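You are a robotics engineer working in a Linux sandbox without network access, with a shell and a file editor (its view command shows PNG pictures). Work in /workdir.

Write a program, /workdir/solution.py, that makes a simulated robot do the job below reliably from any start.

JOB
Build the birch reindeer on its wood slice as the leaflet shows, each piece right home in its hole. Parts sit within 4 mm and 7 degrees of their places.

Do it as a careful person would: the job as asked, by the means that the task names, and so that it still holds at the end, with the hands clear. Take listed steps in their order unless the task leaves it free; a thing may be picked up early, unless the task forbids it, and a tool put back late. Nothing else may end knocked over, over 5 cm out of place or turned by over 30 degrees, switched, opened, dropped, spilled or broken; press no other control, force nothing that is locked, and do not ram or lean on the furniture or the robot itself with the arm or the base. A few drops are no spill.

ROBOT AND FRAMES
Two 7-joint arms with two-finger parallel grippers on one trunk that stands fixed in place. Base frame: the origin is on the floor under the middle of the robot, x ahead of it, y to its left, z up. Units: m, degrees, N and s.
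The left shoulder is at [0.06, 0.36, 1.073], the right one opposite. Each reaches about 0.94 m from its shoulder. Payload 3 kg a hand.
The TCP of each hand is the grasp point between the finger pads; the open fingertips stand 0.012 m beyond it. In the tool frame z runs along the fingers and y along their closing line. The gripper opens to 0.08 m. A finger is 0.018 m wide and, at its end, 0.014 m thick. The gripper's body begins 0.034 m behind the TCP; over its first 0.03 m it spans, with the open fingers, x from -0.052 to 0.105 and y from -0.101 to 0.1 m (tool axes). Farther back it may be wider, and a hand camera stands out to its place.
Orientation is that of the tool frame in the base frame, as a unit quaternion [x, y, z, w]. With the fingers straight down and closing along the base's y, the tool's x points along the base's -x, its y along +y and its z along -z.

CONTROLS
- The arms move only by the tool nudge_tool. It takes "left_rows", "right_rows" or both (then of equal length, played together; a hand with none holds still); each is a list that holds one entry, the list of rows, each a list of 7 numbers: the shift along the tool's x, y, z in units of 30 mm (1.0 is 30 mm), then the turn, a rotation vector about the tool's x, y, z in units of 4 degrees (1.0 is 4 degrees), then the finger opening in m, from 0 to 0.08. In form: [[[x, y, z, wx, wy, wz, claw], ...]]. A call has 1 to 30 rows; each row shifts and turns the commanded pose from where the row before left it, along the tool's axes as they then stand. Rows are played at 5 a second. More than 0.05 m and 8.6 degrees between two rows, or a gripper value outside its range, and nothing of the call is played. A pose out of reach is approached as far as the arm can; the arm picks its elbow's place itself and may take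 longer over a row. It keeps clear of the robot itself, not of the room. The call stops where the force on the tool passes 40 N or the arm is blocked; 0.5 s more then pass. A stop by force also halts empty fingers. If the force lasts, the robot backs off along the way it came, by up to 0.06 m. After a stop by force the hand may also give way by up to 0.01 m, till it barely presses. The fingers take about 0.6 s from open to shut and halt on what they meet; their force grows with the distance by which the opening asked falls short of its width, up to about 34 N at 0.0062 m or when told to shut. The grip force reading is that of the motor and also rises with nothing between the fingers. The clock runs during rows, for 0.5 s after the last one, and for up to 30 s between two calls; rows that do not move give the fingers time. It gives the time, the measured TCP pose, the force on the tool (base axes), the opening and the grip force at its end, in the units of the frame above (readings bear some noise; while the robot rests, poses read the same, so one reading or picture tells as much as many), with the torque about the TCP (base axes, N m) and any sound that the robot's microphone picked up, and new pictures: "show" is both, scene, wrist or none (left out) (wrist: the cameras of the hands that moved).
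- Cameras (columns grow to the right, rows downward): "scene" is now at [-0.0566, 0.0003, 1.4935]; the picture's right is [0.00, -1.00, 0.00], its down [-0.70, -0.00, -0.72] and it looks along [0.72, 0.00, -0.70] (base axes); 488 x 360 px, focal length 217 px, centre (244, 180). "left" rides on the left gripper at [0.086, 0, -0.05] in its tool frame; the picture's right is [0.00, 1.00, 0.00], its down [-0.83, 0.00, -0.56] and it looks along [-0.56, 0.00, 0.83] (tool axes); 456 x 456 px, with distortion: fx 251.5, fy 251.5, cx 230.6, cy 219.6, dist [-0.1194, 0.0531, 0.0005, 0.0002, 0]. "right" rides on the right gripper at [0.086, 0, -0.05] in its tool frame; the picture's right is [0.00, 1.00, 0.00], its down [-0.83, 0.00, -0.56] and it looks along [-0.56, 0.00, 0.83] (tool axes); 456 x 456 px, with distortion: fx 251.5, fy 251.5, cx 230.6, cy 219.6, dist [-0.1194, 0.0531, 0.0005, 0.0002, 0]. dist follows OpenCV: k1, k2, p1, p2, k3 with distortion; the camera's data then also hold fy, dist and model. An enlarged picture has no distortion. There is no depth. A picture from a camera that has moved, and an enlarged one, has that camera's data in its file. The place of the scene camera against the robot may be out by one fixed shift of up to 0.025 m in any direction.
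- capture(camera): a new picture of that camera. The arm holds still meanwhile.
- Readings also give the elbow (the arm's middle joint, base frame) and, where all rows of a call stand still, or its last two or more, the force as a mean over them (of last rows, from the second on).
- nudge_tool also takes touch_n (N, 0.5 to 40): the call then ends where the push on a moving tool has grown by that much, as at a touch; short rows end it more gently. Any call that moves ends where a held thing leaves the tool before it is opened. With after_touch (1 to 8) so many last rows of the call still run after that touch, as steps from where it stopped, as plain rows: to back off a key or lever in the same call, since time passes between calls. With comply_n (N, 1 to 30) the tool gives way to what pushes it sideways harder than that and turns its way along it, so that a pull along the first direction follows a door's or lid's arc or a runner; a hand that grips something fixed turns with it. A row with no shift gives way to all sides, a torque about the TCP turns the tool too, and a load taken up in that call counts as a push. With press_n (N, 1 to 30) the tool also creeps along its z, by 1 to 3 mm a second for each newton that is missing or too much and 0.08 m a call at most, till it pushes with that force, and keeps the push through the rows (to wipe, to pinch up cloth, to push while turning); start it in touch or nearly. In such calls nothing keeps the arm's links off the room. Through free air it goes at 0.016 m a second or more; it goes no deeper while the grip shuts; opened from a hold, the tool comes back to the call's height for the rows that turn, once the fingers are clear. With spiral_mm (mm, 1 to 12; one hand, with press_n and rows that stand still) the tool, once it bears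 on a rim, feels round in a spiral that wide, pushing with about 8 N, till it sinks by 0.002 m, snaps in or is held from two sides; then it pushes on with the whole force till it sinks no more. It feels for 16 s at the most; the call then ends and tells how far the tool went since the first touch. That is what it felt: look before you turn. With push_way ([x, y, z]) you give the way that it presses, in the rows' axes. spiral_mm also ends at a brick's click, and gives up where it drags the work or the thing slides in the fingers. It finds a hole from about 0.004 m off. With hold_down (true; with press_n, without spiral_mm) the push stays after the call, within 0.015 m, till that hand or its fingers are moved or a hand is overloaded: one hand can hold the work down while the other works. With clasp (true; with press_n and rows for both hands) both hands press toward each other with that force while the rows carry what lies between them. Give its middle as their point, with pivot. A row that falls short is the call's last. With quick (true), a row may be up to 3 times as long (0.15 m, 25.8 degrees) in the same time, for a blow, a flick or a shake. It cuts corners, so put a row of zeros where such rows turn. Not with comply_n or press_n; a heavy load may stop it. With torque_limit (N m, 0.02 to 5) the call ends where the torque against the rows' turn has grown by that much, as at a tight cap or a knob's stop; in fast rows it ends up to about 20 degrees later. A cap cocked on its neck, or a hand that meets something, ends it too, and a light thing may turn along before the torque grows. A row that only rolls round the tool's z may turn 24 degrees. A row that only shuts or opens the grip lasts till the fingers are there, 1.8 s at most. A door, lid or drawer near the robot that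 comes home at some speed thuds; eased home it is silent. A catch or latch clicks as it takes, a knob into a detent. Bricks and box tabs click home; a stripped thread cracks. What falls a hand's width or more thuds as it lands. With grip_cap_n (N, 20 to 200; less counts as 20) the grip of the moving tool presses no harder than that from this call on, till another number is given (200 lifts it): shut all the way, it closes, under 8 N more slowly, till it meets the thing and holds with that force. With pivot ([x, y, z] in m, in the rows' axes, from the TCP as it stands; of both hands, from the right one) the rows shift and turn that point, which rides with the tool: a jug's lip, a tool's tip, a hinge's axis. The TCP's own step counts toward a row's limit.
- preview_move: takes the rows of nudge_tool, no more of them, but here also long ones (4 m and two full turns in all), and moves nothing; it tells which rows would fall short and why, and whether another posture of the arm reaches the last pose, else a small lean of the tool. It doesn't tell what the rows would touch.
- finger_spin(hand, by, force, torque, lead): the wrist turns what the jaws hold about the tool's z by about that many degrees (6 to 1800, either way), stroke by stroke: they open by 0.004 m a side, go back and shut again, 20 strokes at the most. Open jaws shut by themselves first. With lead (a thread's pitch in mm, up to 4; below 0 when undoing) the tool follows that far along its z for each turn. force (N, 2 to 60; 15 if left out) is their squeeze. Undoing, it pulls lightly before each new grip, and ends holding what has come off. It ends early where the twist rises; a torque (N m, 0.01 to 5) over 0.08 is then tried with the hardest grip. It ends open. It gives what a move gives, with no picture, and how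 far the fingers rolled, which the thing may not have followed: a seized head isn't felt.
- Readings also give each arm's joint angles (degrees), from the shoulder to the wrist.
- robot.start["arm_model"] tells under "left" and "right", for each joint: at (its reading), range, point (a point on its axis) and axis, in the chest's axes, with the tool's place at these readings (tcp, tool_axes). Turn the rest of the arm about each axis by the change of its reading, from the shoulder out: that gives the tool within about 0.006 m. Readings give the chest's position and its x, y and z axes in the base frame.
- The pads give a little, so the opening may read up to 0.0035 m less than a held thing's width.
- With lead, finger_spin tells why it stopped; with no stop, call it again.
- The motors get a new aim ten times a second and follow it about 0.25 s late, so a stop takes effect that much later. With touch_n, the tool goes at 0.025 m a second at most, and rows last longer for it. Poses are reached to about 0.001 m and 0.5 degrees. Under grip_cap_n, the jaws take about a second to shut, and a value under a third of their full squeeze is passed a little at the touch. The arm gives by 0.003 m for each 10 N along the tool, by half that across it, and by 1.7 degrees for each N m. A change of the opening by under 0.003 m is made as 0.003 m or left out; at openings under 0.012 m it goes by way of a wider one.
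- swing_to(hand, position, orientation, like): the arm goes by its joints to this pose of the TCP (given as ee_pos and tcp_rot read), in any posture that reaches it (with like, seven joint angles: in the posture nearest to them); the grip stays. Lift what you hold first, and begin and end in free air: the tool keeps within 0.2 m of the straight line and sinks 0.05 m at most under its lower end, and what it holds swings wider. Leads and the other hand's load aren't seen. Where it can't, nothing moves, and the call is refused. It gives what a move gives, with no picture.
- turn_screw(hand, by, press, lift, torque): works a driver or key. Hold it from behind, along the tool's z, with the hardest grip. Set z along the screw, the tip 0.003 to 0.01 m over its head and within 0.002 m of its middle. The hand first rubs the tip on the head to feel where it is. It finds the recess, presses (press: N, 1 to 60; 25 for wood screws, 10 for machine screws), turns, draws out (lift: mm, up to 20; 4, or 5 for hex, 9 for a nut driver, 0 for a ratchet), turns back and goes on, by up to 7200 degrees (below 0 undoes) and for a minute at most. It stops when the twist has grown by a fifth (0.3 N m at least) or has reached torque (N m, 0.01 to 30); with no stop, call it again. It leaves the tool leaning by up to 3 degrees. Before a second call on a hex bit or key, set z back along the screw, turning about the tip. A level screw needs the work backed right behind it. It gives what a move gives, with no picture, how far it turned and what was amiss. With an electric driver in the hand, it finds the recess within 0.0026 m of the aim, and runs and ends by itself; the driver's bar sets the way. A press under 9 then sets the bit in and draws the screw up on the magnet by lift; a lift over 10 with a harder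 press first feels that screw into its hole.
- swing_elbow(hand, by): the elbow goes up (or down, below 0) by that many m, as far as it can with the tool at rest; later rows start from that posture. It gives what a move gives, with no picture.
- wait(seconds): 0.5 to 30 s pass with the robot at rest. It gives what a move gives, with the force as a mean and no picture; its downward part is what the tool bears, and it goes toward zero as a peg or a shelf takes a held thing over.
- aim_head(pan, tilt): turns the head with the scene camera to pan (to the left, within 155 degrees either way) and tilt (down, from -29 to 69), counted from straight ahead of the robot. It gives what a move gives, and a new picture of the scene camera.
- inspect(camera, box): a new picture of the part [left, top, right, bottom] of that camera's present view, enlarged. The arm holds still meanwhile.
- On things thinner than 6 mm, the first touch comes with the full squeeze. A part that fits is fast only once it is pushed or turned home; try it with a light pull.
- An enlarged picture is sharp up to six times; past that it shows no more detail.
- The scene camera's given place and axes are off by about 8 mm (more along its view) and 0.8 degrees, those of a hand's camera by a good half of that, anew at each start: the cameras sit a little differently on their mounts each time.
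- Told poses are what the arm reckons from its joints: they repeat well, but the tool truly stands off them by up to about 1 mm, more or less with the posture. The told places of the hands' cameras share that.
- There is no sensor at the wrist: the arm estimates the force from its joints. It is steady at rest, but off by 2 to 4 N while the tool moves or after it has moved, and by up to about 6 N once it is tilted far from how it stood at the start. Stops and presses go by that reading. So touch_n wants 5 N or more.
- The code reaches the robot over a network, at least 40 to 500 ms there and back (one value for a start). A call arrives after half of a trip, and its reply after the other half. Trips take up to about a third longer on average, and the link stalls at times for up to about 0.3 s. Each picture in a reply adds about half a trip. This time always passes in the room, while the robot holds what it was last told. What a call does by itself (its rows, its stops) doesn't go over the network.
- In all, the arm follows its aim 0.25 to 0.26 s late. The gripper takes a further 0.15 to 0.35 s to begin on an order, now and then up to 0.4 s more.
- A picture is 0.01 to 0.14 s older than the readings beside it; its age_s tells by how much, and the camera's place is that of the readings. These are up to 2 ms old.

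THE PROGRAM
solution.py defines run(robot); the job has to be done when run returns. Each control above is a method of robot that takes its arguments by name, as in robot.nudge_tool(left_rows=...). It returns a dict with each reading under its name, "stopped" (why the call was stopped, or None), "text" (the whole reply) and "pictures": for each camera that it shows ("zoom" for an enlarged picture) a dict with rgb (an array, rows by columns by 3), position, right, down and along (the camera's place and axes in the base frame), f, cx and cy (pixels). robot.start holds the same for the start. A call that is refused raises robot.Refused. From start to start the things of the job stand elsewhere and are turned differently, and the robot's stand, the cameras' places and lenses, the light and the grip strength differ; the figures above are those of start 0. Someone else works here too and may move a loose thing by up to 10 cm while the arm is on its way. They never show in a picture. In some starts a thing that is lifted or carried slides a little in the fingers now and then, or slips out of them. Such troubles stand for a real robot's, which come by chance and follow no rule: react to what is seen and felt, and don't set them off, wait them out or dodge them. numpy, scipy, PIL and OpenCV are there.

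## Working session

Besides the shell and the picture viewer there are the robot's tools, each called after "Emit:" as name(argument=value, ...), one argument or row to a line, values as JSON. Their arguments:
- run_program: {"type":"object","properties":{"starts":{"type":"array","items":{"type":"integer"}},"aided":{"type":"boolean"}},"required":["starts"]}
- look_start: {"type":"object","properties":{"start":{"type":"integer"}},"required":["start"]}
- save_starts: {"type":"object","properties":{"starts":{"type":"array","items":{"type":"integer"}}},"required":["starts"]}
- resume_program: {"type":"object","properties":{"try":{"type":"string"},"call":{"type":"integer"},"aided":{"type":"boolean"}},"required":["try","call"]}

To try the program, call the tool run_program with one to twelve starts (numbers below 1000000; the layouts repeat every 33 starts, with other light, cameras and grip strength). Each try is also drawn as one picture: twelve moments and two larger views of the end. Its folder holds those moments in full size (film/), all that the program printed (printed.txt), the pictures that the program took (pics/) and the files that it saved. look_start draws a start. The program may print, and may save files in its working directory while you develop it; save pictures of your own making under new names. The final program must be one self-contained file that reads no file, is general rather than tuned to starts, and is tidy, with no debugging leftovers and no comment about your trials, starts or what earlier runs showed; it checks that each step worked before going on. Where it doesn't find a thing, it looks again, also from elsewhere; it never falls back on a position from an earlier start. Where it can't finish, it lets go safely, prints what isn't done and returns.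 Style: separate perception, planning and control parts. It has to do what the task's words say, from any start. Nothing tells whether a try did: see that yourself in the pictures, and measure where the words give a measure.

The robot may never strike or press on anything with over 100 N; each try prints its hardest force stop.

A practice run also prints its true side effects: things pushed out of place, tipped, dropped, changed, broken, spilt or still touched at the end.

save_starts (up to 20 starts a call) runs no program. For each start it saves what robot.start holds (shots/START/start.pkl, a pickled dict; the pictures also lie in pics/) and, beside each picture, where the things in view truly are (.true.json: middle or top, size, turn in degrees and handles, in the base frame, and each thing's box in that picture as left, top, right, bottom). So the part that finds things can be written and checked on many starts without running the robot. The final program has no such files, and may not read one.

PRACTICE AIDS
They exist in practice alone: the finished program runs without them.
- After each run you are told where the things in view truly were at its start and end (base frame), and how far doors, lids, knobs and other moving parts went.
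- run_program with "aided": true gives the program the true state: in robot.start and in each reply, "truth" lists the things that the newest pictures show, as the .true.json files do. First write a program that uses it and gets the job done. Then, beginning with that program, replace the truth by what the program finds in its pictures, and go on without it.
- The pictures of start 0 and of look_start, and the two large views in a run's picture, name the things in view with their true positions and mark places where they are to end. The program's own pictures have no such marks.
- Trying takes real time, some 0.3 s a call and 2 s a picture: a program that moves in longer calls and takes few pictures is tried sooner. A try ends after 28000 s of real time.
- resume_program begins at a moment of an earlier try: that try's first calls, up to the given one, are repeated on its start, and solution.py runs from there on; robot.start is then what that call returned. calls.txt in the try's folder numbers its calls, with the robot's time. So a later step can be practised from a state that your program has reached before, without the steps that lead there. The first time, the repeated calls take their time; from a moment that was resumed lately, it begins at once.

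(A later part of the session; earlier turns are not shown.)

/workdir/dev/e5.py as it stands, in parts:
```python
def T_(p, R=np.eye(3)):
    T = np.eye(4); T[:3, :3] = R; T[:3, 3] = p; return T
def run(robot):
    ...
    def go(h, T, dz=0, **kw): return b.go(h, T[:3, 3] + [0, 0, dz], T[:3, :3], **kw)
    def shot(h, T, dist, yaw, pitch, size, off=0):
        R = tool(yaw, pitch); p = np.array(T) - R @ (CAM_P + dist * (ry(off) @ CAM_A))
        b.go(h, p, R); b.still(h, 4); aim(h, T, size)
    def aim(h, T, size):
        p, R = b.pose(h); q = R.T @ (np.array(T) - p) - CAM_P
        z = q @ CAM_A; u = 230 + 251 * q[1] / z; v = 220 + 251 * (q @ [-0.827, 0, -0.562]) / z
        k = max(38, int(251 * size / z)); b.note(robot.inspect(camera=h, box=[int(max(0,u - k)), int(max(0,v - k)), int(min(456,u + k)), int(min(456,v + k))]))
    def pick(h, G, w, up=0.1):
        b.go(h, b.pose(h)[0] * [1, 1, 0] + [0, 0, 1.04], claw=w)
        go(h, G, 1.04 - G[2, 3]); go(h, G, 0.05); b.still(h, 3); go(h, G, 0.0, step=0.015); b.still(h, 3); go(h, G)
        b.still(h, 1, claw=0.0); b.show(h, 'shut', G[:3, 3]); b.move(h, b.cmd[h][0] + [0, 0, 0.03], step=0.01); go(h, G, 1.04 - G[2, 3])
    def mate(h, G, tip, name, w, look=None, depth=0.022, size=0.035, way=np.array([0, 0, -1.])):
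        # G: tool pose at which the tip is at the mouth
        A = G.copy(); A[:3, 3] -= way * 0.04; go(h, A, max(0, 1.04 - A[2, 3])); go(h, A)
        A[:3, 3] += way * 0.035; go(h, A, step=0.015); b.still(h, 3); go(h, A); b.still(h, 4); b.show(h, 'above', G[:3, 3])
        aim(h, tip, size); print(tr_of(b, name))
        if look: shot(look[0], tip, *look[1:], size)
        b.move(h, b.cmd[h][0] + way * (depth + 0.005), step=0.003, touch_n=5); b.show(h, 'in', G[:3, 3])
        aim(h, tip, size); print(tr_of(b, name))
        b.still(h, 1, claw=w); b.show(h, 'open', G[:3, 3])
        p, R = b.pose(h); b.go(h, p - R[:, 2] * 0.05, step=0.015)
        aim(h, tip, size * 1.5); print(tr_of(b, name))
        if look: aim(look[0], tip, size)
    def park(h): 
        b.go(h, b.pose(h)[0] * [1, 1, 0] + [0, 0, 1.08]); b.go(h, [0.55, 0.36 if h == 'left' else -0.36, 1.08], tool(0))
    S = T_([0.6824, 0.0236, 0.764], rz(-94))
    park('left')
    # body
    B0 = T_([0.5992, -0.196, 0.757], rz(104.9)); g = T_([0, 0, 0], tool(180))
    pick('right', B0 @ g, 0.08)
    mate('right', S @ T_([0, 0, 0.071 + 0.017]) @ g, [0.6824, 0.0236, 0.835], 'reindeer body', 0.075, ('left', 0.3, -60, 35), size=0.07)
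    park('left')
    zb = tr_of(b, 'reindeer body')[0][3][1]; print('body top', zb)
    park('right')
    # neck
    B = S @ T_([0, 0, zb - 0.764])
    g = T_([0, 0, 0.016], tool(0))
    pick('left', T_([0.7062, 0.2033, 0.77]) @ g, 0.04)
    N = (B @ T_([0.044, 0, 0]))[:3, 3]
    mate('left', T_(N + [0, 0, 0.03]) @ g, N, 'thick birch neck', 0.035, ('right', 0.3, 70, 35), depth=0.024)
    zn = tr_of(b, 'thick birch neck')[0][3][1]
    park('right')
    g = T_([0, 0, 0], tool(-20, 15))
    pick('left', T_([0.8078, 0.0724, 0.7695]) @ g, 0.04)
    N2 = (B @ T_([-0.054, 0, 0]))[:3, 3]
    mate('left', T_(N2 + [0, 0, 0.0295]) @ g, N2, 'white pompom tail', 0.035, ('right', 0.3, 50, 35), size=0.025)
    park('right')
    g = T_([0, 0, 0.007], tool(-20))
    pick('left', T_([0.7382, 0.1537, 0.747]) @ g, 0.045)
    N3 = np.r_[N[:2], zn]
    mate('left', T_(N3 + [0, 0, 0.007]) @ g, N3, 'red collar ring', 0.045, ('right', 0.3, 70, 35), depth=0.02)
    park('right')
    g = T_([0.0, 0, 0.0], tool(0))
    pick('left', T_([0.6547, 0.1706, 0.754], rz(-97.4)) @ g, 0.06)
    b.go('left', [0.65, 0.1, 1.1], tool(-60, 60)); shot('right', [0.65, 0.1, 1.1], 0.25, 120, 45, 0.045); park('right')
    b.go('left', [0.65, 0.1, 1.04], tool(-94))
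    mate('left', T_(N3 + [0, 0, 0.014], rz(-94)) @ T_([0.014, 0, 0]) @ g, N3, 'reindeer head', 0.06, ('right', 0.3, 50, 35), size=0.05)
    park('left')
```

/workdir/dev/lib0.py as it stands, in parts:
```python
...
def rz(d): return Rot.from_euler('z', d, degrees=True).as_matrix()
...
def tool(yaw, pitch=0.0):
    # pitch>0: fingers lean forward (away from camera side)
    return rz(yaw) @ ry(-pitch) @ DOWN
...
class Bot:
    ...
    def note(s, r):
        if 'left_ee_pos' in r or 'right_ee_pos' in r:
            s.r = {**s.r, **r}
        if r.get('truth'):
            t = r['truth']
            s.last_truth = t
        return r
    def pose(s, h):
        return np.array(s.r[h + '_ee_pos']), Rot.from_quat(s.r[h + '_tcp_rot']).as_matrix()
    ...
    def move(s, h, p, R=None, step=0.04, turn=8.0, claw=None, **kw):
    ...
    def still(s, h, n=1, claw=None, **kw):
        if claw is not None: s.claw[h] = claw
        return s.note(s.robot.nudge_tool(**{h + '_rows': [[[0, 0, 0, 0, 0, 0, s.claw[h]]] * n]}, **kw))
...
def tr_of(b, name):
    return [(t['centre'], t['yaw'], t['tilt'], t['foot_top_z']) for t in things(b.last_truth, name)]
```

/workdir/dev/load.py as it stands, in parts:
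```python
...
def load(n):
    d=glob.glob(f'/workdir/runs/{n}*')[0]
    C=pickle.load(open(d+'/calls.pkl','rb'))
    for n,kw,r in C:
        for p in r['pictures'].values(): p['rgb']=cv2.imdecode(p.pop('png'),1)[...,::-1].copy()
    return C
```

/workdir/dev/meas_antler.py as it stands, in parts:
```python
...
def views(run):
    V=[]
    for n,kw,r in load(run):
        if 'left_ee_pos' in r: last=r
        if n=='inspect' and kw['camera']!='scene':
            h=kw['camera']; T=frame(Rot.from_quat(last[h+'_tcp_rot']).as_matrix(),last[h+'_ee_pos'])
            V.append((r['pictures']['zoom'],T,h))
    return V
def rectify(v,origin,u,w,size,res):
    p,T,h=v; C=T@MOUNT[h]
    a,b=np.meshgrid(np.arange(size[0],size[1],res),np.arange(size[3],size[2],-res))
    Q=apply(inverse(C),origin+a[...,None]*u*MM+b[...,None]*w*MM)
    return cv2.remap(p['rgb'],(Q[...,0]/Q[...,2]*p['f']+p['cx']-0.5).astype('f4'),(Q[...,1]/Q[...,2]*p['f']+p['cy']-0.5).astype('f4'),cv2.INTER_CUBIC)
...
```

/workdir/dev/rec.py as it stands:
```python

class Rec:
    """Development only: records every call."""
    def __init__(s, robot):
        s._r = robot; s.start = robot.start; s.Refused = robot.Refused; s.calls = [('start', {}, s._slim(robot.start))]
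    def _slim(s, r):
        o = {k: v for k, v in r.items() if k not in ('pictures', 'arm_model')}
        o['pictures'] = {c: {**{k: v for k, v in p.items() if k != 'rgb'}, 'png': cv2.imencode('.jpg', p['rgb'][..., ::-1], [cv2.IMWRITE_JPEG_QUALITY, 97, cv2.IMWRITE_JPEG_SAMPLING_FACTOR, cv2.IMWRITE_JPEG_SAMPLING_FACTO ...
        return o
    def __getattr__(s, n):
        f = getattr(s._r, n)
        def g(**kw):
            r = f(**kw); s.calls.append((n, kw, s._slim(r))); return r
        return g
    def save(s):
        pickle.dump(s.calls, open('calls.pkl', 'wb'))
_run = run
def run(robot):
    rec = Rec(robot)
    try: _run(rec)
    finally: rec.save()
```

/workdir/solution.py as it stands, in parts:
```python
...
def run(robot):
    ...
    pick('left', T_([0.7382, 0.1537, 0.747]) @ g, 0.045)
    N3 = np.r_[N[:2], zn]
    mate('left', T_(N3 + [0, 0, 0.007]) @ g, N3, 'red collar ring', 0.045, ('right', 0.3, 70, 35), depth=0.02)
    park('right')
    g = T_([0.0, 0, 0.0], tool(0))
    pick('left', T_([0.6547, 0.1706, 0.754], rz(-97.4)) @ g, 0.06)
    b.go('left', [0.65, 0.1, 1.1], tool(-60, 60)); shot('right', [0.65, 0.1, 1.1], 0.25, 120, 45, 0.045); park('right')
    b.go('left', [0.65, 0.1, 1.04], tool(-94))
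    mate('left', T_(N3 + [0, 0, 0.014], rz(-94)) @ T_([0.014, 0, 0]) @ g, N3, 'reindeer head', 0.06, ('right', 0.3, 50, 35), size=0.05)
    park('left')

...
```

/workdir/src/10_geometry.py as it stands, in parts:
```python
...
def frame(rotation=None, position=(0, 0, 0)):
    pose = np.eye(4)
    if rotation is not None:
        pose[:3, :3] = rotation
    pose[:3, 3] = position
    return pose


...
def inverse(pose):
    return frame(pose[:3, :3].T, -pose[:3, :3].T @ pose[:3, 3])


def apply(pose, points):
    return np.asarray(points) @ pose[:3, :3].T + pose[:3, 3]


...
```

View /workdir/pics/m3.png

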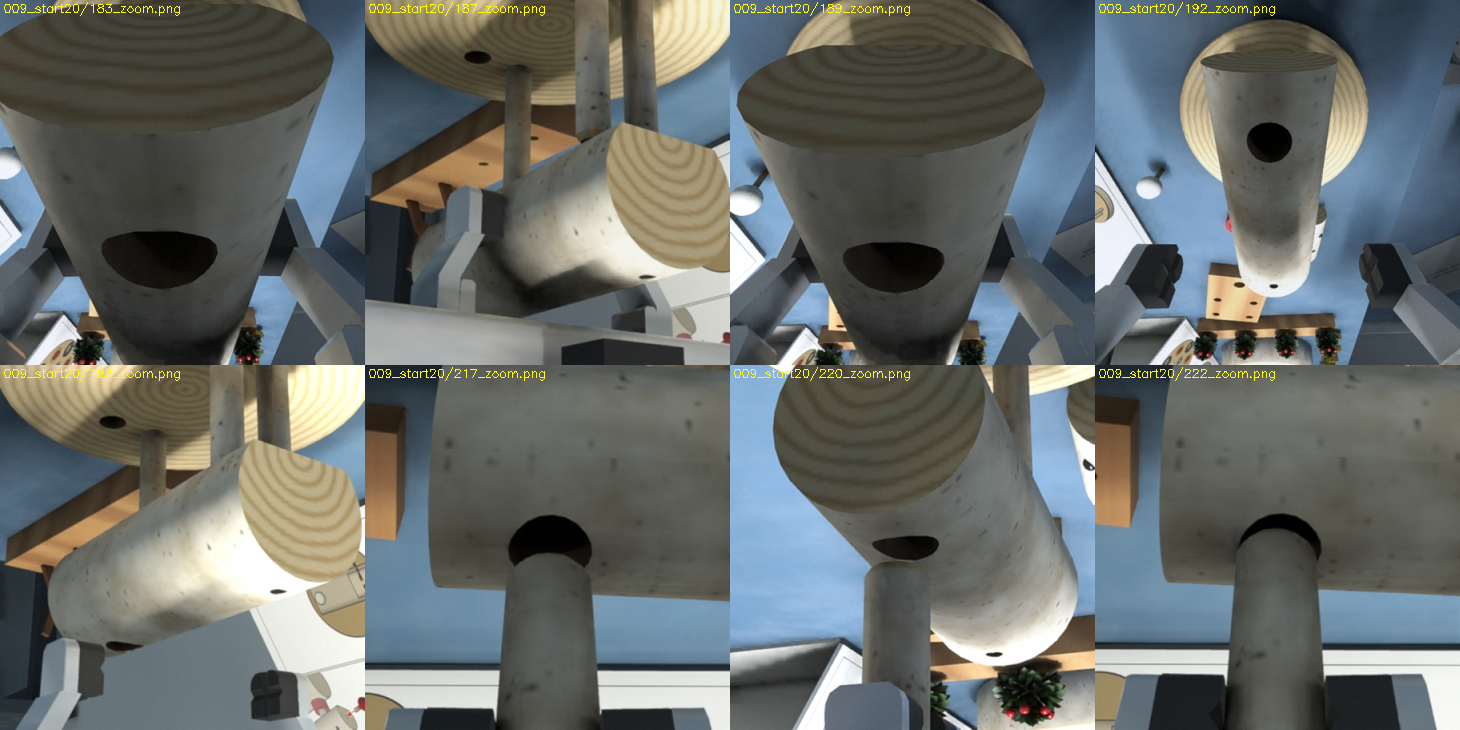

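```bash
cd /workdir; sed -n 128,136p runs/008_start20/calls.txt | tr '\n' ';'; python3 - <<'EOF'
s=open('dev/e5.py').read()
s=s.replace("""        b.move(h, b.cmd[h][0] + way * (depth + 0.005), step=0.003, touch_n=5); b.show(h, 'in', G[:3, 3])
""","""        b.move(h, b.cmd[h][0] + way * 0.009, step=0.0015); b.show(h, 'in', G[:3, 3])
        for k in range(8):
            if (b.cmd[h][0] - b.pose(h)[0]) @ way > 0.002: break
            b.move(h, b.cmd[h][0] + way * 0.003, step=0.0015)
        b.show(h, 'in', G[:3, 3]); print('cmd', (b.cmd[h][0] - G[:3, 3]) * 1000)
        if (b.pose(h)[0] - G[:3, 3]) @ way < 0.006: raise RuntimeError('jam')
        b.move(h, b.cmd[h][0] - way * 0.002)
""").replace("b.still(h, 3); go(h, A); b.still(h, 4)","b.still(h, 7); go(h, A); b.still(h, 7)")
s=s.replace("    park('left')\n    # body","    b.still('left', 1, claw=0.03)\n    park('left')\n    # body")
s=s.replace("shot('right', [0.65, 0.1, 1.1], 0.25, 120, 45, 0.045)","shot('right', [0.65, 0.1, 1.1], 0.25, 100, 55, 0.045)")
open('dev/e5.py','w').write(s)
EOF
cat dev/lib0.py dev/e5.py dev/rec.py > solution.py
```

```text
128 201.0 s nudge_tool;129 202.2 s nudge_tool;130 203.4 s nudge_tool;131 204.5 s nudge_tool;132 205.7 s nudge_tool;133 206.2 s capture;134 207.6 s nudge_tool;135 209.2 s nudge_tool;136 210.4 s nudge_tool;
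```

Emit:
resume_program(
  try="008_start20",
  call=136,
  aided=true,
)

```text
start 20: the program crashed; ended at 433 s after 128 calls; force stops 1, the hardest at 48 N; side effects: rd collar is still touched; picture: runs/010_start20/film.png
truly, at the start (base frame, m): small birch slice middle [0.682, 0.023, 0.752], turned -94.0 degrees; thin birch leg middle [0.76, 0.395, 0.788], turned -106.0 degrees; thin birch leg middle [0.817, 0.378, 0.788], turned -106.0 degrees; thin birch leg middle [0.744, 0.342, 0.788], turned -106.0 degrees; thin birch leg middle [0.802, 0.325, 0.788], turned -106.0 degrees; reindeer body middle [0.599, -0.196, 0.761], turned -75.0 degrees; thick birch neck middle [0.706, 0.203, 0.77], turned -16.0 degrees; red collar ring middle [0.738, 0.154, 0.747], turned 172.0 degrees; reindeer head middle [0.655, 0.171, 0.757], turned 83.0 degrees; brown antler middle [0.736, -0.239, 0.781], turned -8.0 degrees; brown antler middle [0.742, -0.195, 0.781], turned -8.0 degrees; red nose middle [0.823, -0.155, 0.758], turned 19.0 degrees; white pompom tail middle [0.807, 0.073, 0.76], turned 9.0 degrees; boxwood pick middle [0.618, 0.46, 0.773], turned -90.0 degrees; antler block middle [0.729, -0.165, 0.75], turned -8.0 degrees; boxwood pick middle [0.696, 0.46, 0.773], turned -90.0 degrees
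truly, at the end (base frame, m): small birch slice middle [0.677, 0.028, 0.752], turned -88.0 degrees; thin birch leg middle [0.69, -0.014, 0.792], turned -103.0 degrees; thin birch leg middle [0.687, 0.07, 0.793], turned -103.0 degrees; thin birch leg middle [0.668, -0.014, 0.792], turned -103.0 degrees; thin birch leg middle [0.665, 0.07, 0.793], turned -103.0 degrees; reindeer body middle [0.678, 0.028, 0.844], turned 92.0 degrees; thick birch neck middle [0.68, -0.016, 0.878], turned -15.0 degrees; red collar ring middle [0.68, -0.02, 0.914], turned 172.0 degrees; reindeer head middle [0.655, 0.171, 0.757], turned 83.0 degrees; brown antler middle [0.736, -0.239, 0.781], turned -8.0 degrees; brown antler middle [0.742, -0.195, 0.781], turned -8.0 degrees; red nose middle [0.823, -0.155, 0.758], turned 19.0 degrees; white pompom tail middle [0.676, 0.082, 0.869], turned 11.0 degrees; antler block middle [0.729, -0.165, 0.75], turned -8.0 degrees; reindeer leaflet middle [0.958, -0.005, 0.873], turned -91.0 degrees; leg block middle [0.772, 0.334, 0.75], turned -106.0 degrees
body top 0.866
shut t 298.1 p [0.2 0.2 0.2] F [0.1, -2.5, -1.1] w 0.0156 33.1 []
above t 313.1 p [ 0.2 -0.5  4.6] F [0.5, -1.0, 0.5] w 0.0154 32.9 []
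[([0.68, -0.02, 0.901], -15.0, 0, [0.871, 0.931])]
in t 322.1 p [-0.  -0.7 -4.3] F [1.0, -2.6, -0.7] w 0.0154 33.2 []
in t 331.3 p [ -0.2  -0.5 -18.1] F [1.6, -3.1, 5.5] w 0.0154 33.0 []
cmd [  0.   0. -22.]
[([0.679, -0.021, 0.878], -15.0, 0, [0.848, 0.908])]
open t 334.5 p [ -0.3  -0.6 -20.4] F [0.7, -3.5, -1.5] w 0.0355 0.1 []
[([0.679, -0.02, 0.878], -15.0, 0, [0.848, 0.908])]
shut t 356.3 p [0.  0.1 0. ] F [1.6, -2.3, 0.2] w 0.0204 33.0 []
above t 370.8 p [ 0.3 -0.7  5.4] F [0.9, -2.6, -1.2] w 0.0204 33.3 []
[([0.686, 0.077, 0.892], 10.0, 1, [0.871, 0.913])]
in t 378.6 p [ 0.5 -0.5 -3.7] F [0.6, -1.7, -1.3] w 0.0204 33.4 []
in t 386.4 p [  0.6  -0.3 -16.8] F [1.3, -2.7, 5.3] w 0.0204 32.5 []
cmd [  0.   0. -19.]
[([0.686, 0.078, 0.871], 10.0, 1, [0.85, 0.891])]
open t 389.6 p [  0.1  -0.4 -17. ] F [1.4, -3.5, 2.0] w 0.0355 0.1 []
[([0.687, 0.077, 0.868], 10.0, 1, [0.848, 0.889])]
STOP stopped in row 4 (left hand): the force on the tool passed its limit at 48 N (the readings are from after the stop); the commanded pose is now the measured one
shut t 410.1 p [ 0.4  0.  -0.7] F [0.5, -2.8, -1.0] w 0.0286 33.3 ['stops so far: 1, the hardest at 48 N']
above t 424.8 p [0.4 0.2 4.8] F [0.6, -2.8, -1.2] w 0.0286 33.5 ['stops so far: 1, the hardest at 48 N']
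[([0.68, -0.02, 0.921], 172.0, 1, [0.913, 0.928])]
in t 432.9 p [ 0.8 -0.2 -1.2] F [-0.1, -2.4, 4.2] w 0.0286 33.2 ['stops so far: 1, the hardest at 48 N']
in t 432.9 p [ 0.8 -0.2 -1.2] F [-0.1, -2.4, 4.2] w 0.0286 33.2 ['stops so far: 1, the hardest at 48 N']
cmd [ 0.  0. -4.]
Traceback (most recent call last):
  File "solution.py", line 173, in run
    try: _run(rec)
         ~~~~^^^^^
  File "solution.py", line 146, in run
    mate('left', T_(N3 + [0, 0, 0.007]) @ g, N3, 'red collar ring', 0.045, ('right', 0.3, 70, 35), depth=0.02)
    ~~~~^^^^^^^^^^^^^^^^^^^^^^^^^^^^^^^^^^^^^^^^^^^^^^^^^^^^^^^^^^^^^^^^^^^^^^^^^^^^^^^^^^^^^^^^^^^^^^^^^^^^^^
  File "solution.py", line 111, in mate
    if (b.pose(h)[0] - G[:3, 3]) @ way < 0.006: raise RuntimeError('jam')
                                                ^^^^^^^^^^^^^^^^^^^^^^^^^
RuntimeError: jam
```

```bash
cd /workdir; awk '$2>387 && $2<410' runs/010_start20/calls.txt | tr '\n' ';'; python3 - <<'EOF'
s=open('dev/e5.py').read()
head=s[:s.index("    S = T_([0.6824")]
body='''    S = T_([0.6824, 0.0236, 0.764], rz(-94))
    park('right')
    g = T_([0, 0, 0.007], tool(-129))
    pick('left', T_([0.7382, 0.1537, 0.747]) @ g, 0.045)
    N3 = np.array([0.6793, -0.0203, 0.908])
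    mate('left', T_(N3 + [0, 0, 0.007]) @ T_([0, 0, 0.007], tool(-20)), N3, 'red collar ring', 0.045, ('right', 0.3, 70, 35), depth=0.02, most=3)
    park('right')
    g = T_([0.0, 0, 0.0], tool(0))
    pick('left', T_([0.6547, 0.1706, 0.754], rz(-97.4)) @ g, 0.06)
    b.go('left', [0.6, 0.1, 1.1], tool(-60, 70)); shot('right', [0.6, 0.1, 1.1], 0.3, 100, 55, 0.045); park('right')
    b.go('left', [0.65, 0.1, 1.04], tool(-94))
    mate('left', T_(N3 + [0, 0, 0.014], rz(-94)) @ T_([0.012, 0, 0]) @ g, N3, 'reindeer head', 0.06, ('right', 0.3, 50, 35), size=0.05)
    park('left')
    g = T_([0.008, 0, 0.028], tool(0))
    pick('right', T_([0.7254, -0.1925, 0.7605], rz(-8.3)) @ g, 0.03)
    b.go('right', [0.62, -0.1, 1.0], tool(-10))
    for a in [(0.25, -90, 35), (0.25, -60, 45)]:
        shot('left', [0.62, -0.1, 0.975], *a, 0.035); shot('left', [0.612, -0.1, 0.96], *a, 0.01)
    aim('right', [0.612, -0.1, 0.97], 0.025)
    for a in [(0.2, -90, 10), (0.2, -20, 0), (0.25, 60, 20)]:
        shot('left', [0.678, -0.03, 0.915], *a, 0.05)
'''
head=head.replace("way=np.array([0, 0, -1.])):","way=np.array([0, 0, -1.]), most=8):").replace("for k in range(8)","for k in range(most)")
open('dev/e6.py','w').write(head+body)
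EOF
cat dev/lib0.py dev/e6.py dev/rec.py > solution.py
```

```text
236 387.5 s nudge_tool;237 387.9 s inspect;238 389.6 s nudge_tool;239 391.4 s nudge_tool;240 391.8 s inspect;241 392.5 s inspect;242 394.1 s nudge_tool;243 396.6 s nudge_tool;244 398.3 s nudge_tool;245 399.9 s nudge_tool;246 402.0 s nudge_tool;247 403.6 s nudge_tool;248 405.5 s nudge_tool;249 407.0 s nudge_tool;250 408.1 s nudge_tool;
```

Emit:
resume_program(
  try="010_start20",
  call=241,
  aided=true,
)

```text
start 20: the program crashed; ended at 509 s after 62 calls; force stops 0; side effects: rd head is still touched; picture: runs/011_start20/film.png
truly, at the start (base frame, m): small birch slice middle [0.682, 0.023, 0.752], turned -94.0 degrees; thin birch leg middle [0.76, 0.395, 0.788], turned -106.0 degrees; thin birch leg middle [0.817, 0.378, 0.788], turned -106.0 degrees; thin birch leg middle [0.744, 0.342, 0.788], turned -106.0 degrees; thin birch leg middle [0.802, 0.325, 0.788], turned -106.0 degrees; reindeer body middle [0.599, -0.196, 0.761], turned -75.0 degrees; thick birch neck middle [0.706, 0.203, 0.77], turned -16.0 degrees; red collar ring middle [0.738, 0.154, 0.747], turned 172.0 degrees; reindeer head middle [0.655, 0.171, 0.757], turned 83.0 degrees; brown antler middle [0.736, -0.239, 0.781], turned -8.0 degrees; brown antler middle [0.742, -0.195, 0.781], turned -8.0 degrees; red nose middle [0.823, -0.155, 0.758], turned 19.0 degrees; white pompom tail middle [0.807, 0.073, 0.76], turned 9.0 degrees; boxwood pick middle [0.618, 0.46, 0.773], turned -90.0 degrees; antler block middle [0.729, -0.165, 0.75], turned -8.0 degrees; boxwood pick middle [0.696, 0.46, 0.773], turned -90.0 degrees
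truly, at the end (base frame, m): small birch slice middle [0.682, 0.024, 0.752], turned -94.0 degrees; thin birch leg middle [0.69, -0.019, 0.792], turned -109.0 degrees; thin birch leg middle [0.696, 0.065, 0.793], turned -109.0 degrees; thin birch leg middle [0.668, -0.017, 0.792], turned -109.0 degrees; thin birch leg middle [0.674, 0.067, 0.793], turned -109.0 degrees; reindeer body middle [0.683, 0.024, 0.844], turned 86.0 degrees; thick birch neck middle [0.68, -0.021, 0.878], turned -16.0 degrees; red collar ring middle [0.68, -0.02, 0.873], turned -77.0 degrees; reindeer head middle [0.679, -0.033, 0.924], turned 86.0 degrees; brown antler middle [0.736, -0.239, 0.781], turned -8.0 degrees; brown antler middle [0.742, -0.195, 0.781], turned -8.0 degrees; red nose middle [0.823, -0.155, 0.758], turned 19.0 degrees; white pompom tail middle [0.687, 0.078, 0.869], turned 10.0 degrees; antler block middle [0.729, -0.165, 0.75], turned -8.0 degrees; reindeer leaflet middle [0.958, -0.005, 0.873], turned -91.0 degrees; leg block middle [0.772, 0.334, 0.75], turned -106.0 degrees
shut t 412.8 p [ 0.  -0.5  0.1] F [0.0, -2.7, -0.3] w 0.0283 32.4 []
above t 429.7 p [0.  0.1 5.2] F [0.8, -2.0, -2.2] w 0.0274 32.7 []
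[([0.679, -0.02, 0.92], -85.0, 1, [0.913, 0.927])]
in t 437.8 p [-0.1  0.3 -4.5] F [0.9, -2.3, -1.1] w 0.0274 32.8 []
in t 442.4 p [  0.1   0.  -13.1] F [0.9, -1.6, -1.3] w 0.0274 32.7 []
cmd [  0.   0. -13.]
[([0.679, -0.02, 0.903], -85.0, 1, [0.896, 0.911])]
open t 445.5 p [  0.2   0.1 -11.1] F [1.1, -2.2, -0.9] w 0.0454 0.0 []
[([0.679, -0.021, 0.873], -77.0, 5, [0.864, 0.882])]
shut t 467.3 p [-0.2 -0.1  0.2] F [0.1, -2.7, -0.3] w 0.0382 32.9 []
above t 501.1 p [-0.6  0.2  5.3] F [0.6, -3.0, -2.2] w 0.0382 32.9 []
[([0.678, -0.032, 0.93], 86.0, 0, [0.913, 0.947])]
in t 508.9 p [ 0.5 -0.5 -0.6] F [1.1, -3.0, 2.2] w 0.0382 32.9 []
in t 508.9 p [ 0.5 -0.5 -0.6] F [1.1, -3.0, 2.2] w 0.0382 32.9 []
cmd [ 0.  0. -4.]
Traceback (most recent call last):
  File "solution.py", line 160, in run
    try: _run(rec)
         ~~~~^^^^^
  File "solution.py", line 131, in run
    mate('left', T_(N3 + [0, 0, 0.014], rz(-94)) @ T_([0.012, 0, 0]) @ g, N3, 'reindeer head', 0.06, ('right', 0.3, 50, 35), size=0.05)
    ~~~~^^^^^^^^^^^^^^^^^^^^^^^^^^^^^^^^^^^^^^^^^^^^^^^^^^^^^^^^^^^^^^^^^^^^^^^^^^^^^^^^^^^^^^^^^^^^^^^^^^^^^^^^^^^^^^^^^^^^^^^^^^^^^^^
  File "solution.py", line 111, in mate
    if (b.pose(h)[0] - G[:3, 3]) @ way < 0.006: raise RuntimeError('jam')
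                                                ^^^^^^^^^^^^^^^^^^^^^^^^^
RuntimeError: jam
```

```bash
cd /workdir; python3 - <<'EOF'
import sys; sys.path.insert(0,'dev')
from meas import *
V=views('011'); print(len(V),[v[2] for v in V])
C=load('011'); 
k=0
for n,kw,r in C:
    if 'left_ee_pos' in r: last=r
    if n=='inspect':
        if k==5: TL=frame(Rot.from_quat(last['left_tcp_rot']).as_matrix(),last['left_ee_pos'])
        k+=1
H=TL@inverse(frame(np.diag([-1.,1,-1])))
im=rectify(V[5],apply(H,[0,0,-0.014]),H[:3,0],H[:3,1],(-40,40,-25,25),1/8)
im=(255*(im/255.)**0.5).astype('u1')
for x in range(-40,40,10): cv2.line(im,((x+40)*8,0),((x+40)*8,400),(0,255,0),1)
cv2.line(im,(0,200),(640,200),(0,255,0),1)
M=np.zeros((456,640+456*2,3),'u1'); M[:400,:640]=im; M[:,640:1096]=V[5][0]['rgb']; M[:,1096:]=V[-1][0]['rgb']
cv2.imwrite('pics/m4.png',M[...,::-1])
EOF
awk '$2>490' runs/011_start20/calls.txt | tr '\n' ';'
```

```text
8 ['left', 'right', 'left', 'left', 'right', 'right', 'left', 'right']
293 491.8 s nudge_tool;294 493.8 s nudge_tool;295 495.3 s nudge_tool;296 497.7 s nudge_tool;297 498.8 s nudge_tool;298 501.1 s nudge_tool;299 501.5 s inspect;300 504.2 s nudge_tool;301 506.0 s nudge_tool;302 506.4 s inspect;303 508.9 s nudge_tool;
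```

View /workdir/pics/m4.png

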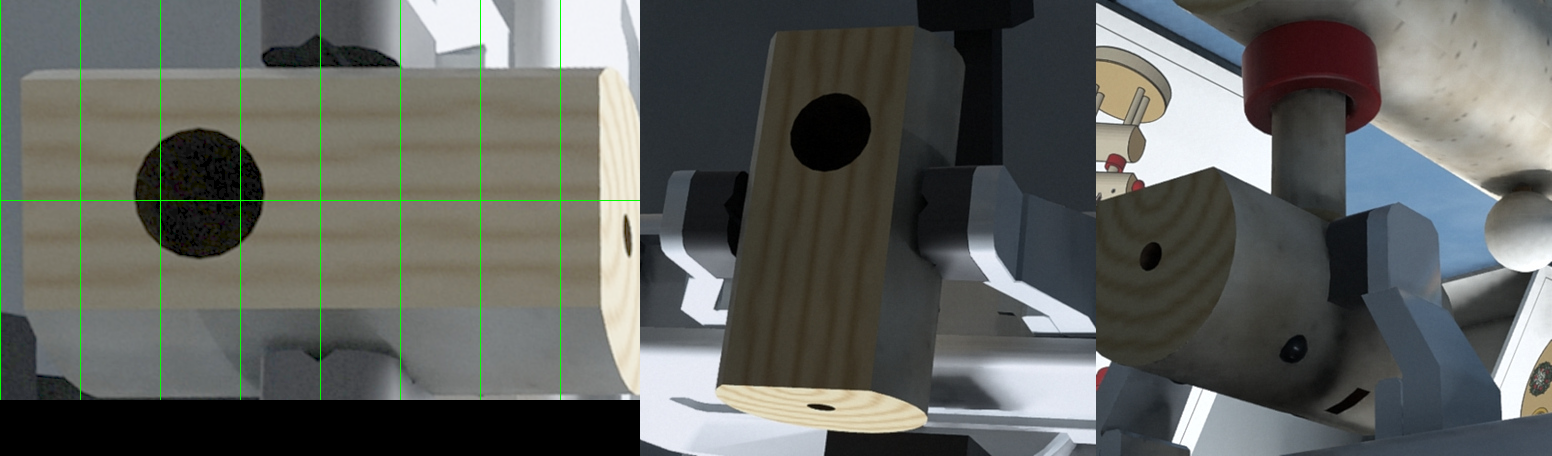

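```bash
cd /workdir; python3 - <<'EOF'
s=open('dev/e6.py').read()
a=s.index("    park('right')\n    g = T_([0, 0, 0.007]"); c=s.index("    mate('left', T_(N3 + [0, 0, 0.014]")
s=s[:a]+"    N3 = np.array([0.6795, -0.0205, 0.908]); g = T_([0.0, 0, 0.0], tool(0)); b.claw['left'] = 0.0\n"+s[c:].replace("T_([0.012, 0, 0])","T_([0.014, 0, 0])")
open('dev/e7.py','w').write(s)
EOF
cat dev/lib0.py dev/e7.py dev/rec.py > solution.py
```

```text
(no output)
```

Emit:
resume_program(
  try="011_start20",
  call=294,
  aided=true,
)

```text
start 20: the program crashed; ended at 512 s after 11 calls; force stops 0; side effects: rd head is still touched; picture: runs/012_start20/film.png
truly, at the start (base frame, m): small birch slice middle [0.682, 0.023, 0.752], turned -94.0 degrees; thin birch leg middle [0.76, 0.395, 0.788], turned -106.0 degrees; thin birch leg middle [0.817, 0.378, 0.788], turned -106.0 degrees; thin birch leg middle [0.744, 0.342, 0.788], turned -106.0 degrees; thin birch leg middle [0.802, 0.325, 0.788], turned -106.0 degrees; reindeer body middle [0.599, -0.196, 0.761], turned -75.0 degrees; thick birch neck middle [0.706, 0.203, 0.77], turned -16.0 degrees; red collar ring middle [0.738, 0.154, 0.747], turned 172.0 degrees; reindeer head middle [0.655, 0.171, 0.757], turned 83.0 degrees; brown antler middle [0.736, -0.239, 0.781], turned -8.0 degrees; brown antler middle [0.742, -0.195, 0.781], turned -8.0 degrees; red nose middle [0.823, -0.155, 0.758], turned 19.0 degrees; white pompom tail middle [0.807, 0.073, 0.76], turned 9.0 degrees; boxwood pick middle [0.618, 0.46, 0.773], turned -90.0 degrees; antler block middle [0.729, -0.165, 0.75], turned -8.0 degrees; boxwood pick middle [0.696, 0.46, 0.773], turned -90.0 degrees
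truly, at the end (base frame, m): small birch slice middle [0.682, 0.024, 0.752], turned -94.0 degrees; thin birch leg middle [0.69, -0.019, 0.792], turned -109.0 degrees; thin birch leg middle [0.696, 0.065, 0.793], turned -109.0 degrees; thin birch leg middle [0.668, -0.017, 0.792], turned -109.0 degrees; thin birch leg middle [0.674, 0.066, 0.793], turned -109.0 degrees; reindeer body middle [0.683, 0.024, 0.844], turned 86.0 degrees; thick birch neck middle [0.68, -0.021, 0.877], turned -16.0 degrees; red collar ring middle [0.68, -0.021, 0.873], turned -82.0 degrees; reindeer head middle [0.68, -0.032, 0.924], turned 86.0 degrees; brown antler middle [0.736, -0.239, 0.781], turned -8.0 degrees; brown antler middle [0.742, -0.195, 0.781], turned -8.0 degrees; red nose middle [0.823, -0.155, 0.758], turned 19.0 degrees; white pompom tail middle [0.687, 0.077, 0.869], turned 10.0 degrees; antler block middle [0.729, -0.165, 0.75], turned -8.0 degrees; reindeer leaflet middle [0.958, -0.005, 0.873], turned -91.0 degrees; leg block middle [0.772, 0.334, 0.75], turned -106.0 degrees
above t 504.2 p [0.2 0.4 4.1] F [0.8, -2.1, -1.0] w 0.0379 31.7 []
[([0.679, -0.031, 0.929], 86.0, 0, [0.912, 0.946])]
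in t 512.2 p [ 0.7 -0.4  0. ] F [-0.6, -2.8, 5.4] w 0.0379 31.8 []
in t 512.2 p [ 0.7 -0.4  0. ] F [-0.6, -2.8, 5.4] w 0.0379 31.8 []
cmd [ 0.  0. -4.]
Traceback (most recent call last):
  File "solution.py", line 151, in run
    try: _run(rec)
         ~~~~^^^^^
  File "solution.py", line 122, in run
    mate('left', T_(N3 + [0, 0, 0.014], rz(-94)) @ T_([0.014, 0, 0]) @ g, N3, 'reindeer head', 0.06, ('right', 0.3, 50, 35), size=0.05)
    ~~~~^^^^^^^^^^^^^^^^^^^^^^^^^^^^^^^^^^^^^^^^^^^^^^^^^^^^^^^^^^^^^^^^^^^^^^^^^^^^^^^^^^^^^^^^^^^^^^^^^^^^^^^^^^^^^^^^^^^^^^^^^^^^^^^
  File "solution.py", line 111, in mate
    if (b.pose(h)[0] - G[:3, 3]) @ way < 0.006: raise RuntimeError('jam')
                                                ^^^^^^^^^^^^^^^^^^^^^^^^^
RuntimeError: jam
```

```bash
cd /workdir; python3 - <<'EOF'
s=open('dev/e6.py').read()
head=s[:s.index("    S = T_([0.6824")]
body='''    park('left')
    g = T_([0.008, 0, 0.028], tool(0)); A = T_([0.7254, -0.1925, 0.7605], rz(-8.3))
    pick('right', A @ g, 0.03)
    b.go('right', [0.62, -0.05, 0.98], tool(-10)); b.still('right', 4)
    for a in [(0.25, -100, 45), (0.25, -60, 45)]:
        shot('left', [0.62, -0.05, 0.965], *a, 0.045); shot('left', [0.612, -0.05, 0.94], *a, 0.01)
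    aim('right', [0.612, -0.05, 0.955], 0.03)
    park('left')
    mate('right', A @ T_([0, 0, 0.0155]) @ g, A[:3, 3], 'brown antler', 0.03, size=0.03)
    g = T_([0, 0, 0], tool(10, 25))
    pick('right', T_([0.8235, -0.1557, 0.7665]) @ g, 0.04)
    b.go('right', [0.62, -0.05, 0.98], tool(-10, 25)); b.still('right', 4)
    shot('left', [0.62, -0.05, 0.965], 0.2, -100, 45, 0.01)
    aim('right', [0.62, -0.05, 0.965], 0.025)
    park('right')
    h = 'left'; R = tool(-4)
    b.go(h, [0.6824, 0.0236, 0.9], R, claw=0.07); b.go(h, [0.6824, 0.0236, 0.782], R, step=0.02); b.still(h, 3); b.show(h, 'over')
    for k in range(7):
        b.move(h, b.cmd[h][0] - [0, 0, 0.002]); b.show(h, 'down')
    b.move(h, b.cmd[h][0] + [-0.03, 0, 0], step=0.005); b.show(h, 'drag')
    b.note(robot.capture(camera=h)); print(tr_of(b, 'small birch slice'))
    b.move(h, b.cmd[h][0], tool(26), turn=3); b.show(h, 'turn')
    b.note(robot.capture(camera=h)); print(tr_of(b, 'small birch slice'))
    b.move(h, b.cmd[h][0] + [0, 0, 0.05])
'''
open('dev/e8.py','w').write(head+body)
EOF
cat dev/lib0.py dev/e8.py dev/rec.py > solution.py
```

```text
(no output)
```

Emit:
run_program(
  starts=[20],
  aided=true,
)

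```text
start 20: the program ran to its end; ended at 133 s after 80 calls; force stops 2, the hardest at 40 N; side effects: rd nose is still touched; picture: runs/013_start20/film.png
truly, at the start (base frame, m): small birch slice middle [0.682, 0.023, 0.752], turned -94.0 degrees; thin birch leg middle [0.76, 0.395, 0.788], turned -106.0 degrees; thin birch leg middle [0.817, 0.378, 0.788], turned -106.0 degrees; thin birch leg middle [0.744, 0.342, 0.788], turned -106.0 degrees; thin birch leg middle [0.802, 0.325, 0.788], turned -106.0 degrees; reindeer body middle [0.599, -0.196, 0.761], turned -75.0 degrees; thick birch neck middle [0.706, 0.203, 0.77], turned -16.0 degrees; red collar ring middle [0.738, 0.154, 0.747], turned 172.0 degrees; reindeer head middle [0.655, 0.171, 0.757], turned 83.0 degrees; brown antler middle [0.736, -0.239, 0.781], turned -8.0 degrees; brown antler middle [0.742, -0.195, 0.781], turned -8.0 degrees; red nose middle [0.823, -0.155, 0.758], turned 19.0 degrees; white pompom tail middle [0.807, 0.073, 0.76], turned 9.0 degrees; boxwood pick middle [0.618, 0.46, 0.773], turned -90.0 degrees; antler block middle [0.729, -0.165, 0.75], turned -8.0 degrees; boxwood pick middle [0.696, 0.46, 0.773], turned -90.0 degrees
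truly, at the end (base frame, m): small birch slice middle [0.656, 0.022, 0.752], turned -91.0 degrees; reindeer body middle [0.599, -0.196, 0.761], turned -75.0 degrees; thick birch neck middle [0.706, 0.203, 0.77], turned -16.0 degrees; red collar ring middle [0.738, 0.154, 0.747], turned 172.0 degrees; reindeer head middle [0.655, 0.171, 0.757], turned 83.0 degrees; brown antler middle [0.737, -0.239, 0.781], turned -8.0 degrees; brown antler middle [0.743, -0.194, 0.781], turned -8.0 degrees; red nose middle [0.545, -0.359, 1.071], turned 10.0 degrees; white pompom tail middle [0.807, 0.073, 0.76], turned 9.0 degrees; antler block middle [0.729, -0.165, 0.75], turned -8.0 degrees; reindeer leaflet middle [0.958, -0.005, 0.873], turned -91.0 degrees; leg block middle [0.773, 0.333, 0.75], turned -106.0 degrees; greenery block middle [0.735, 0.46, 0.752], turned -90.0 degrees
shut t 16.6 p [0.1 0.8 0.3] F [-1.1, 0.7, -1.5] w 0.0041 32.7 []
above t 59.0 p [ 0.1 -0.1  4.4] F [-0.5, 1.6, -1.0] w 0.0041 32.6 []
[([0.737, -0.239, 0.781], -8.0, 1, [0.744, 0.817]), ([0.742, -0.195, 0.8], -8.0, 1, [0.764, 0.837])]
in t 61.9 p [ 0.4  0.1 -4.7] F [-1.6, 1.7, 0.1] w 0.0041 33.1 []
in t 69.6 p [  0.8   0.5 -15.5] F [-4.9, -0.3, 7.2] w 0.0041 33.1 []
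cmd [  0.   0. -19.]
[([0.737, -0.239, 0.781], -8.0, 1, [0.744, 0.817]), ([0.743, -0.194, 0.781], -8.0, 1, [0.744, 0.817])]
open t 73.3 p [  0.9   0.5 -15.5] F [-2.2, 0.7, -0.5] w 0.03 0.0 []
[([0.737, -0.239, 0.781], -8.0, 1, [0.744, 0.817]), ([0.743, -0.194, 0.781], -8.0, 1, [0.744, 0.817])]
shut t 89.1 p [0.5 0.1 0. ] F [-1.5, 2.2, 1.2] w 0.0185 33.1 []
over t 116.0 p [682.   23.9 782.5] F [-0.9, -1.4, -0.6] w 0.0701 0.1 []
down t 117.1 p [682.1  24.  780.3] F [-0.6, -1.3, -0.7] w 0.0701 0.0 []
down t 118.2 p [682.1  24.2 778.3] F [-1.2, -1.9, -0.8] w 0.0701 0.1 []
STOP stopped in row 1 (left hand): the force on the tool passed its limit at 40 N (the readings are from after the stop); the commanded pose is now the measured one
down t 119.8 p [682.   24.  776.6] F [-0.1, -2.4, -1.2] w 0.0701 0.0 ['stops so far: 1, the hardest at 40 N', 'stopped in row 1 (left hand): the force on the tool passed its limit at 40 N (the readings are from after the stop); the commanded pose is now the measured one']
down t 121.0 p [681.8  24.  776.4] F [-2.1, -1.5, 2.9] w 0.0701 0.1 ['stops so far: 1, the hardest at 40 N']
down t 122.1 p [681.8  24.  776.4] F [-4.1, -0.5, 6.8] w 0.0701 0.0 ['stops so far: 1, the hardest at 40 N']
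down t 123.2 p [681.8  24.  776.4] F [-6.0, 0.7, 10.8] w 0.0701 0.0 ['stops so far: 1, the hardest at 40 N']
down t 124.4 p [681.8  24.  776.4] F [-8.1, 1.8, 14.9] w 0.0701 0.1 ['stops so far: 1, the hardest at 40 N']
drag t 126.8 p [655.2  22.9 776.5] F [2.2, -2.1, 13.5] w 0.0698 0.0 ['stops so far: 1, the hardest at 40 N']
[([0.658, 0.022, 0.752], -93.0, 0, [0.74, 0.764])]
STOP stopped in row 11 (left hand): the force on the tool passed its limit at 40 N (the readings are from after the stop); the commanded pose is now the measured one
turn t 130.5 p [656.   24.3 776.6] F [-0.5, -0.9, 0.3] w 0.0701 0.2 ['stops so far: 2, the hardest at 40 N', 'stopped in row 11 (left hand): the force on the tool passed its limit at 40 N (the readings are from after the stop); the commanded pose is now the measured one']
[([0.656, 0.022, 0.752], -91.0, 0, [0.74, 0.764])]
```

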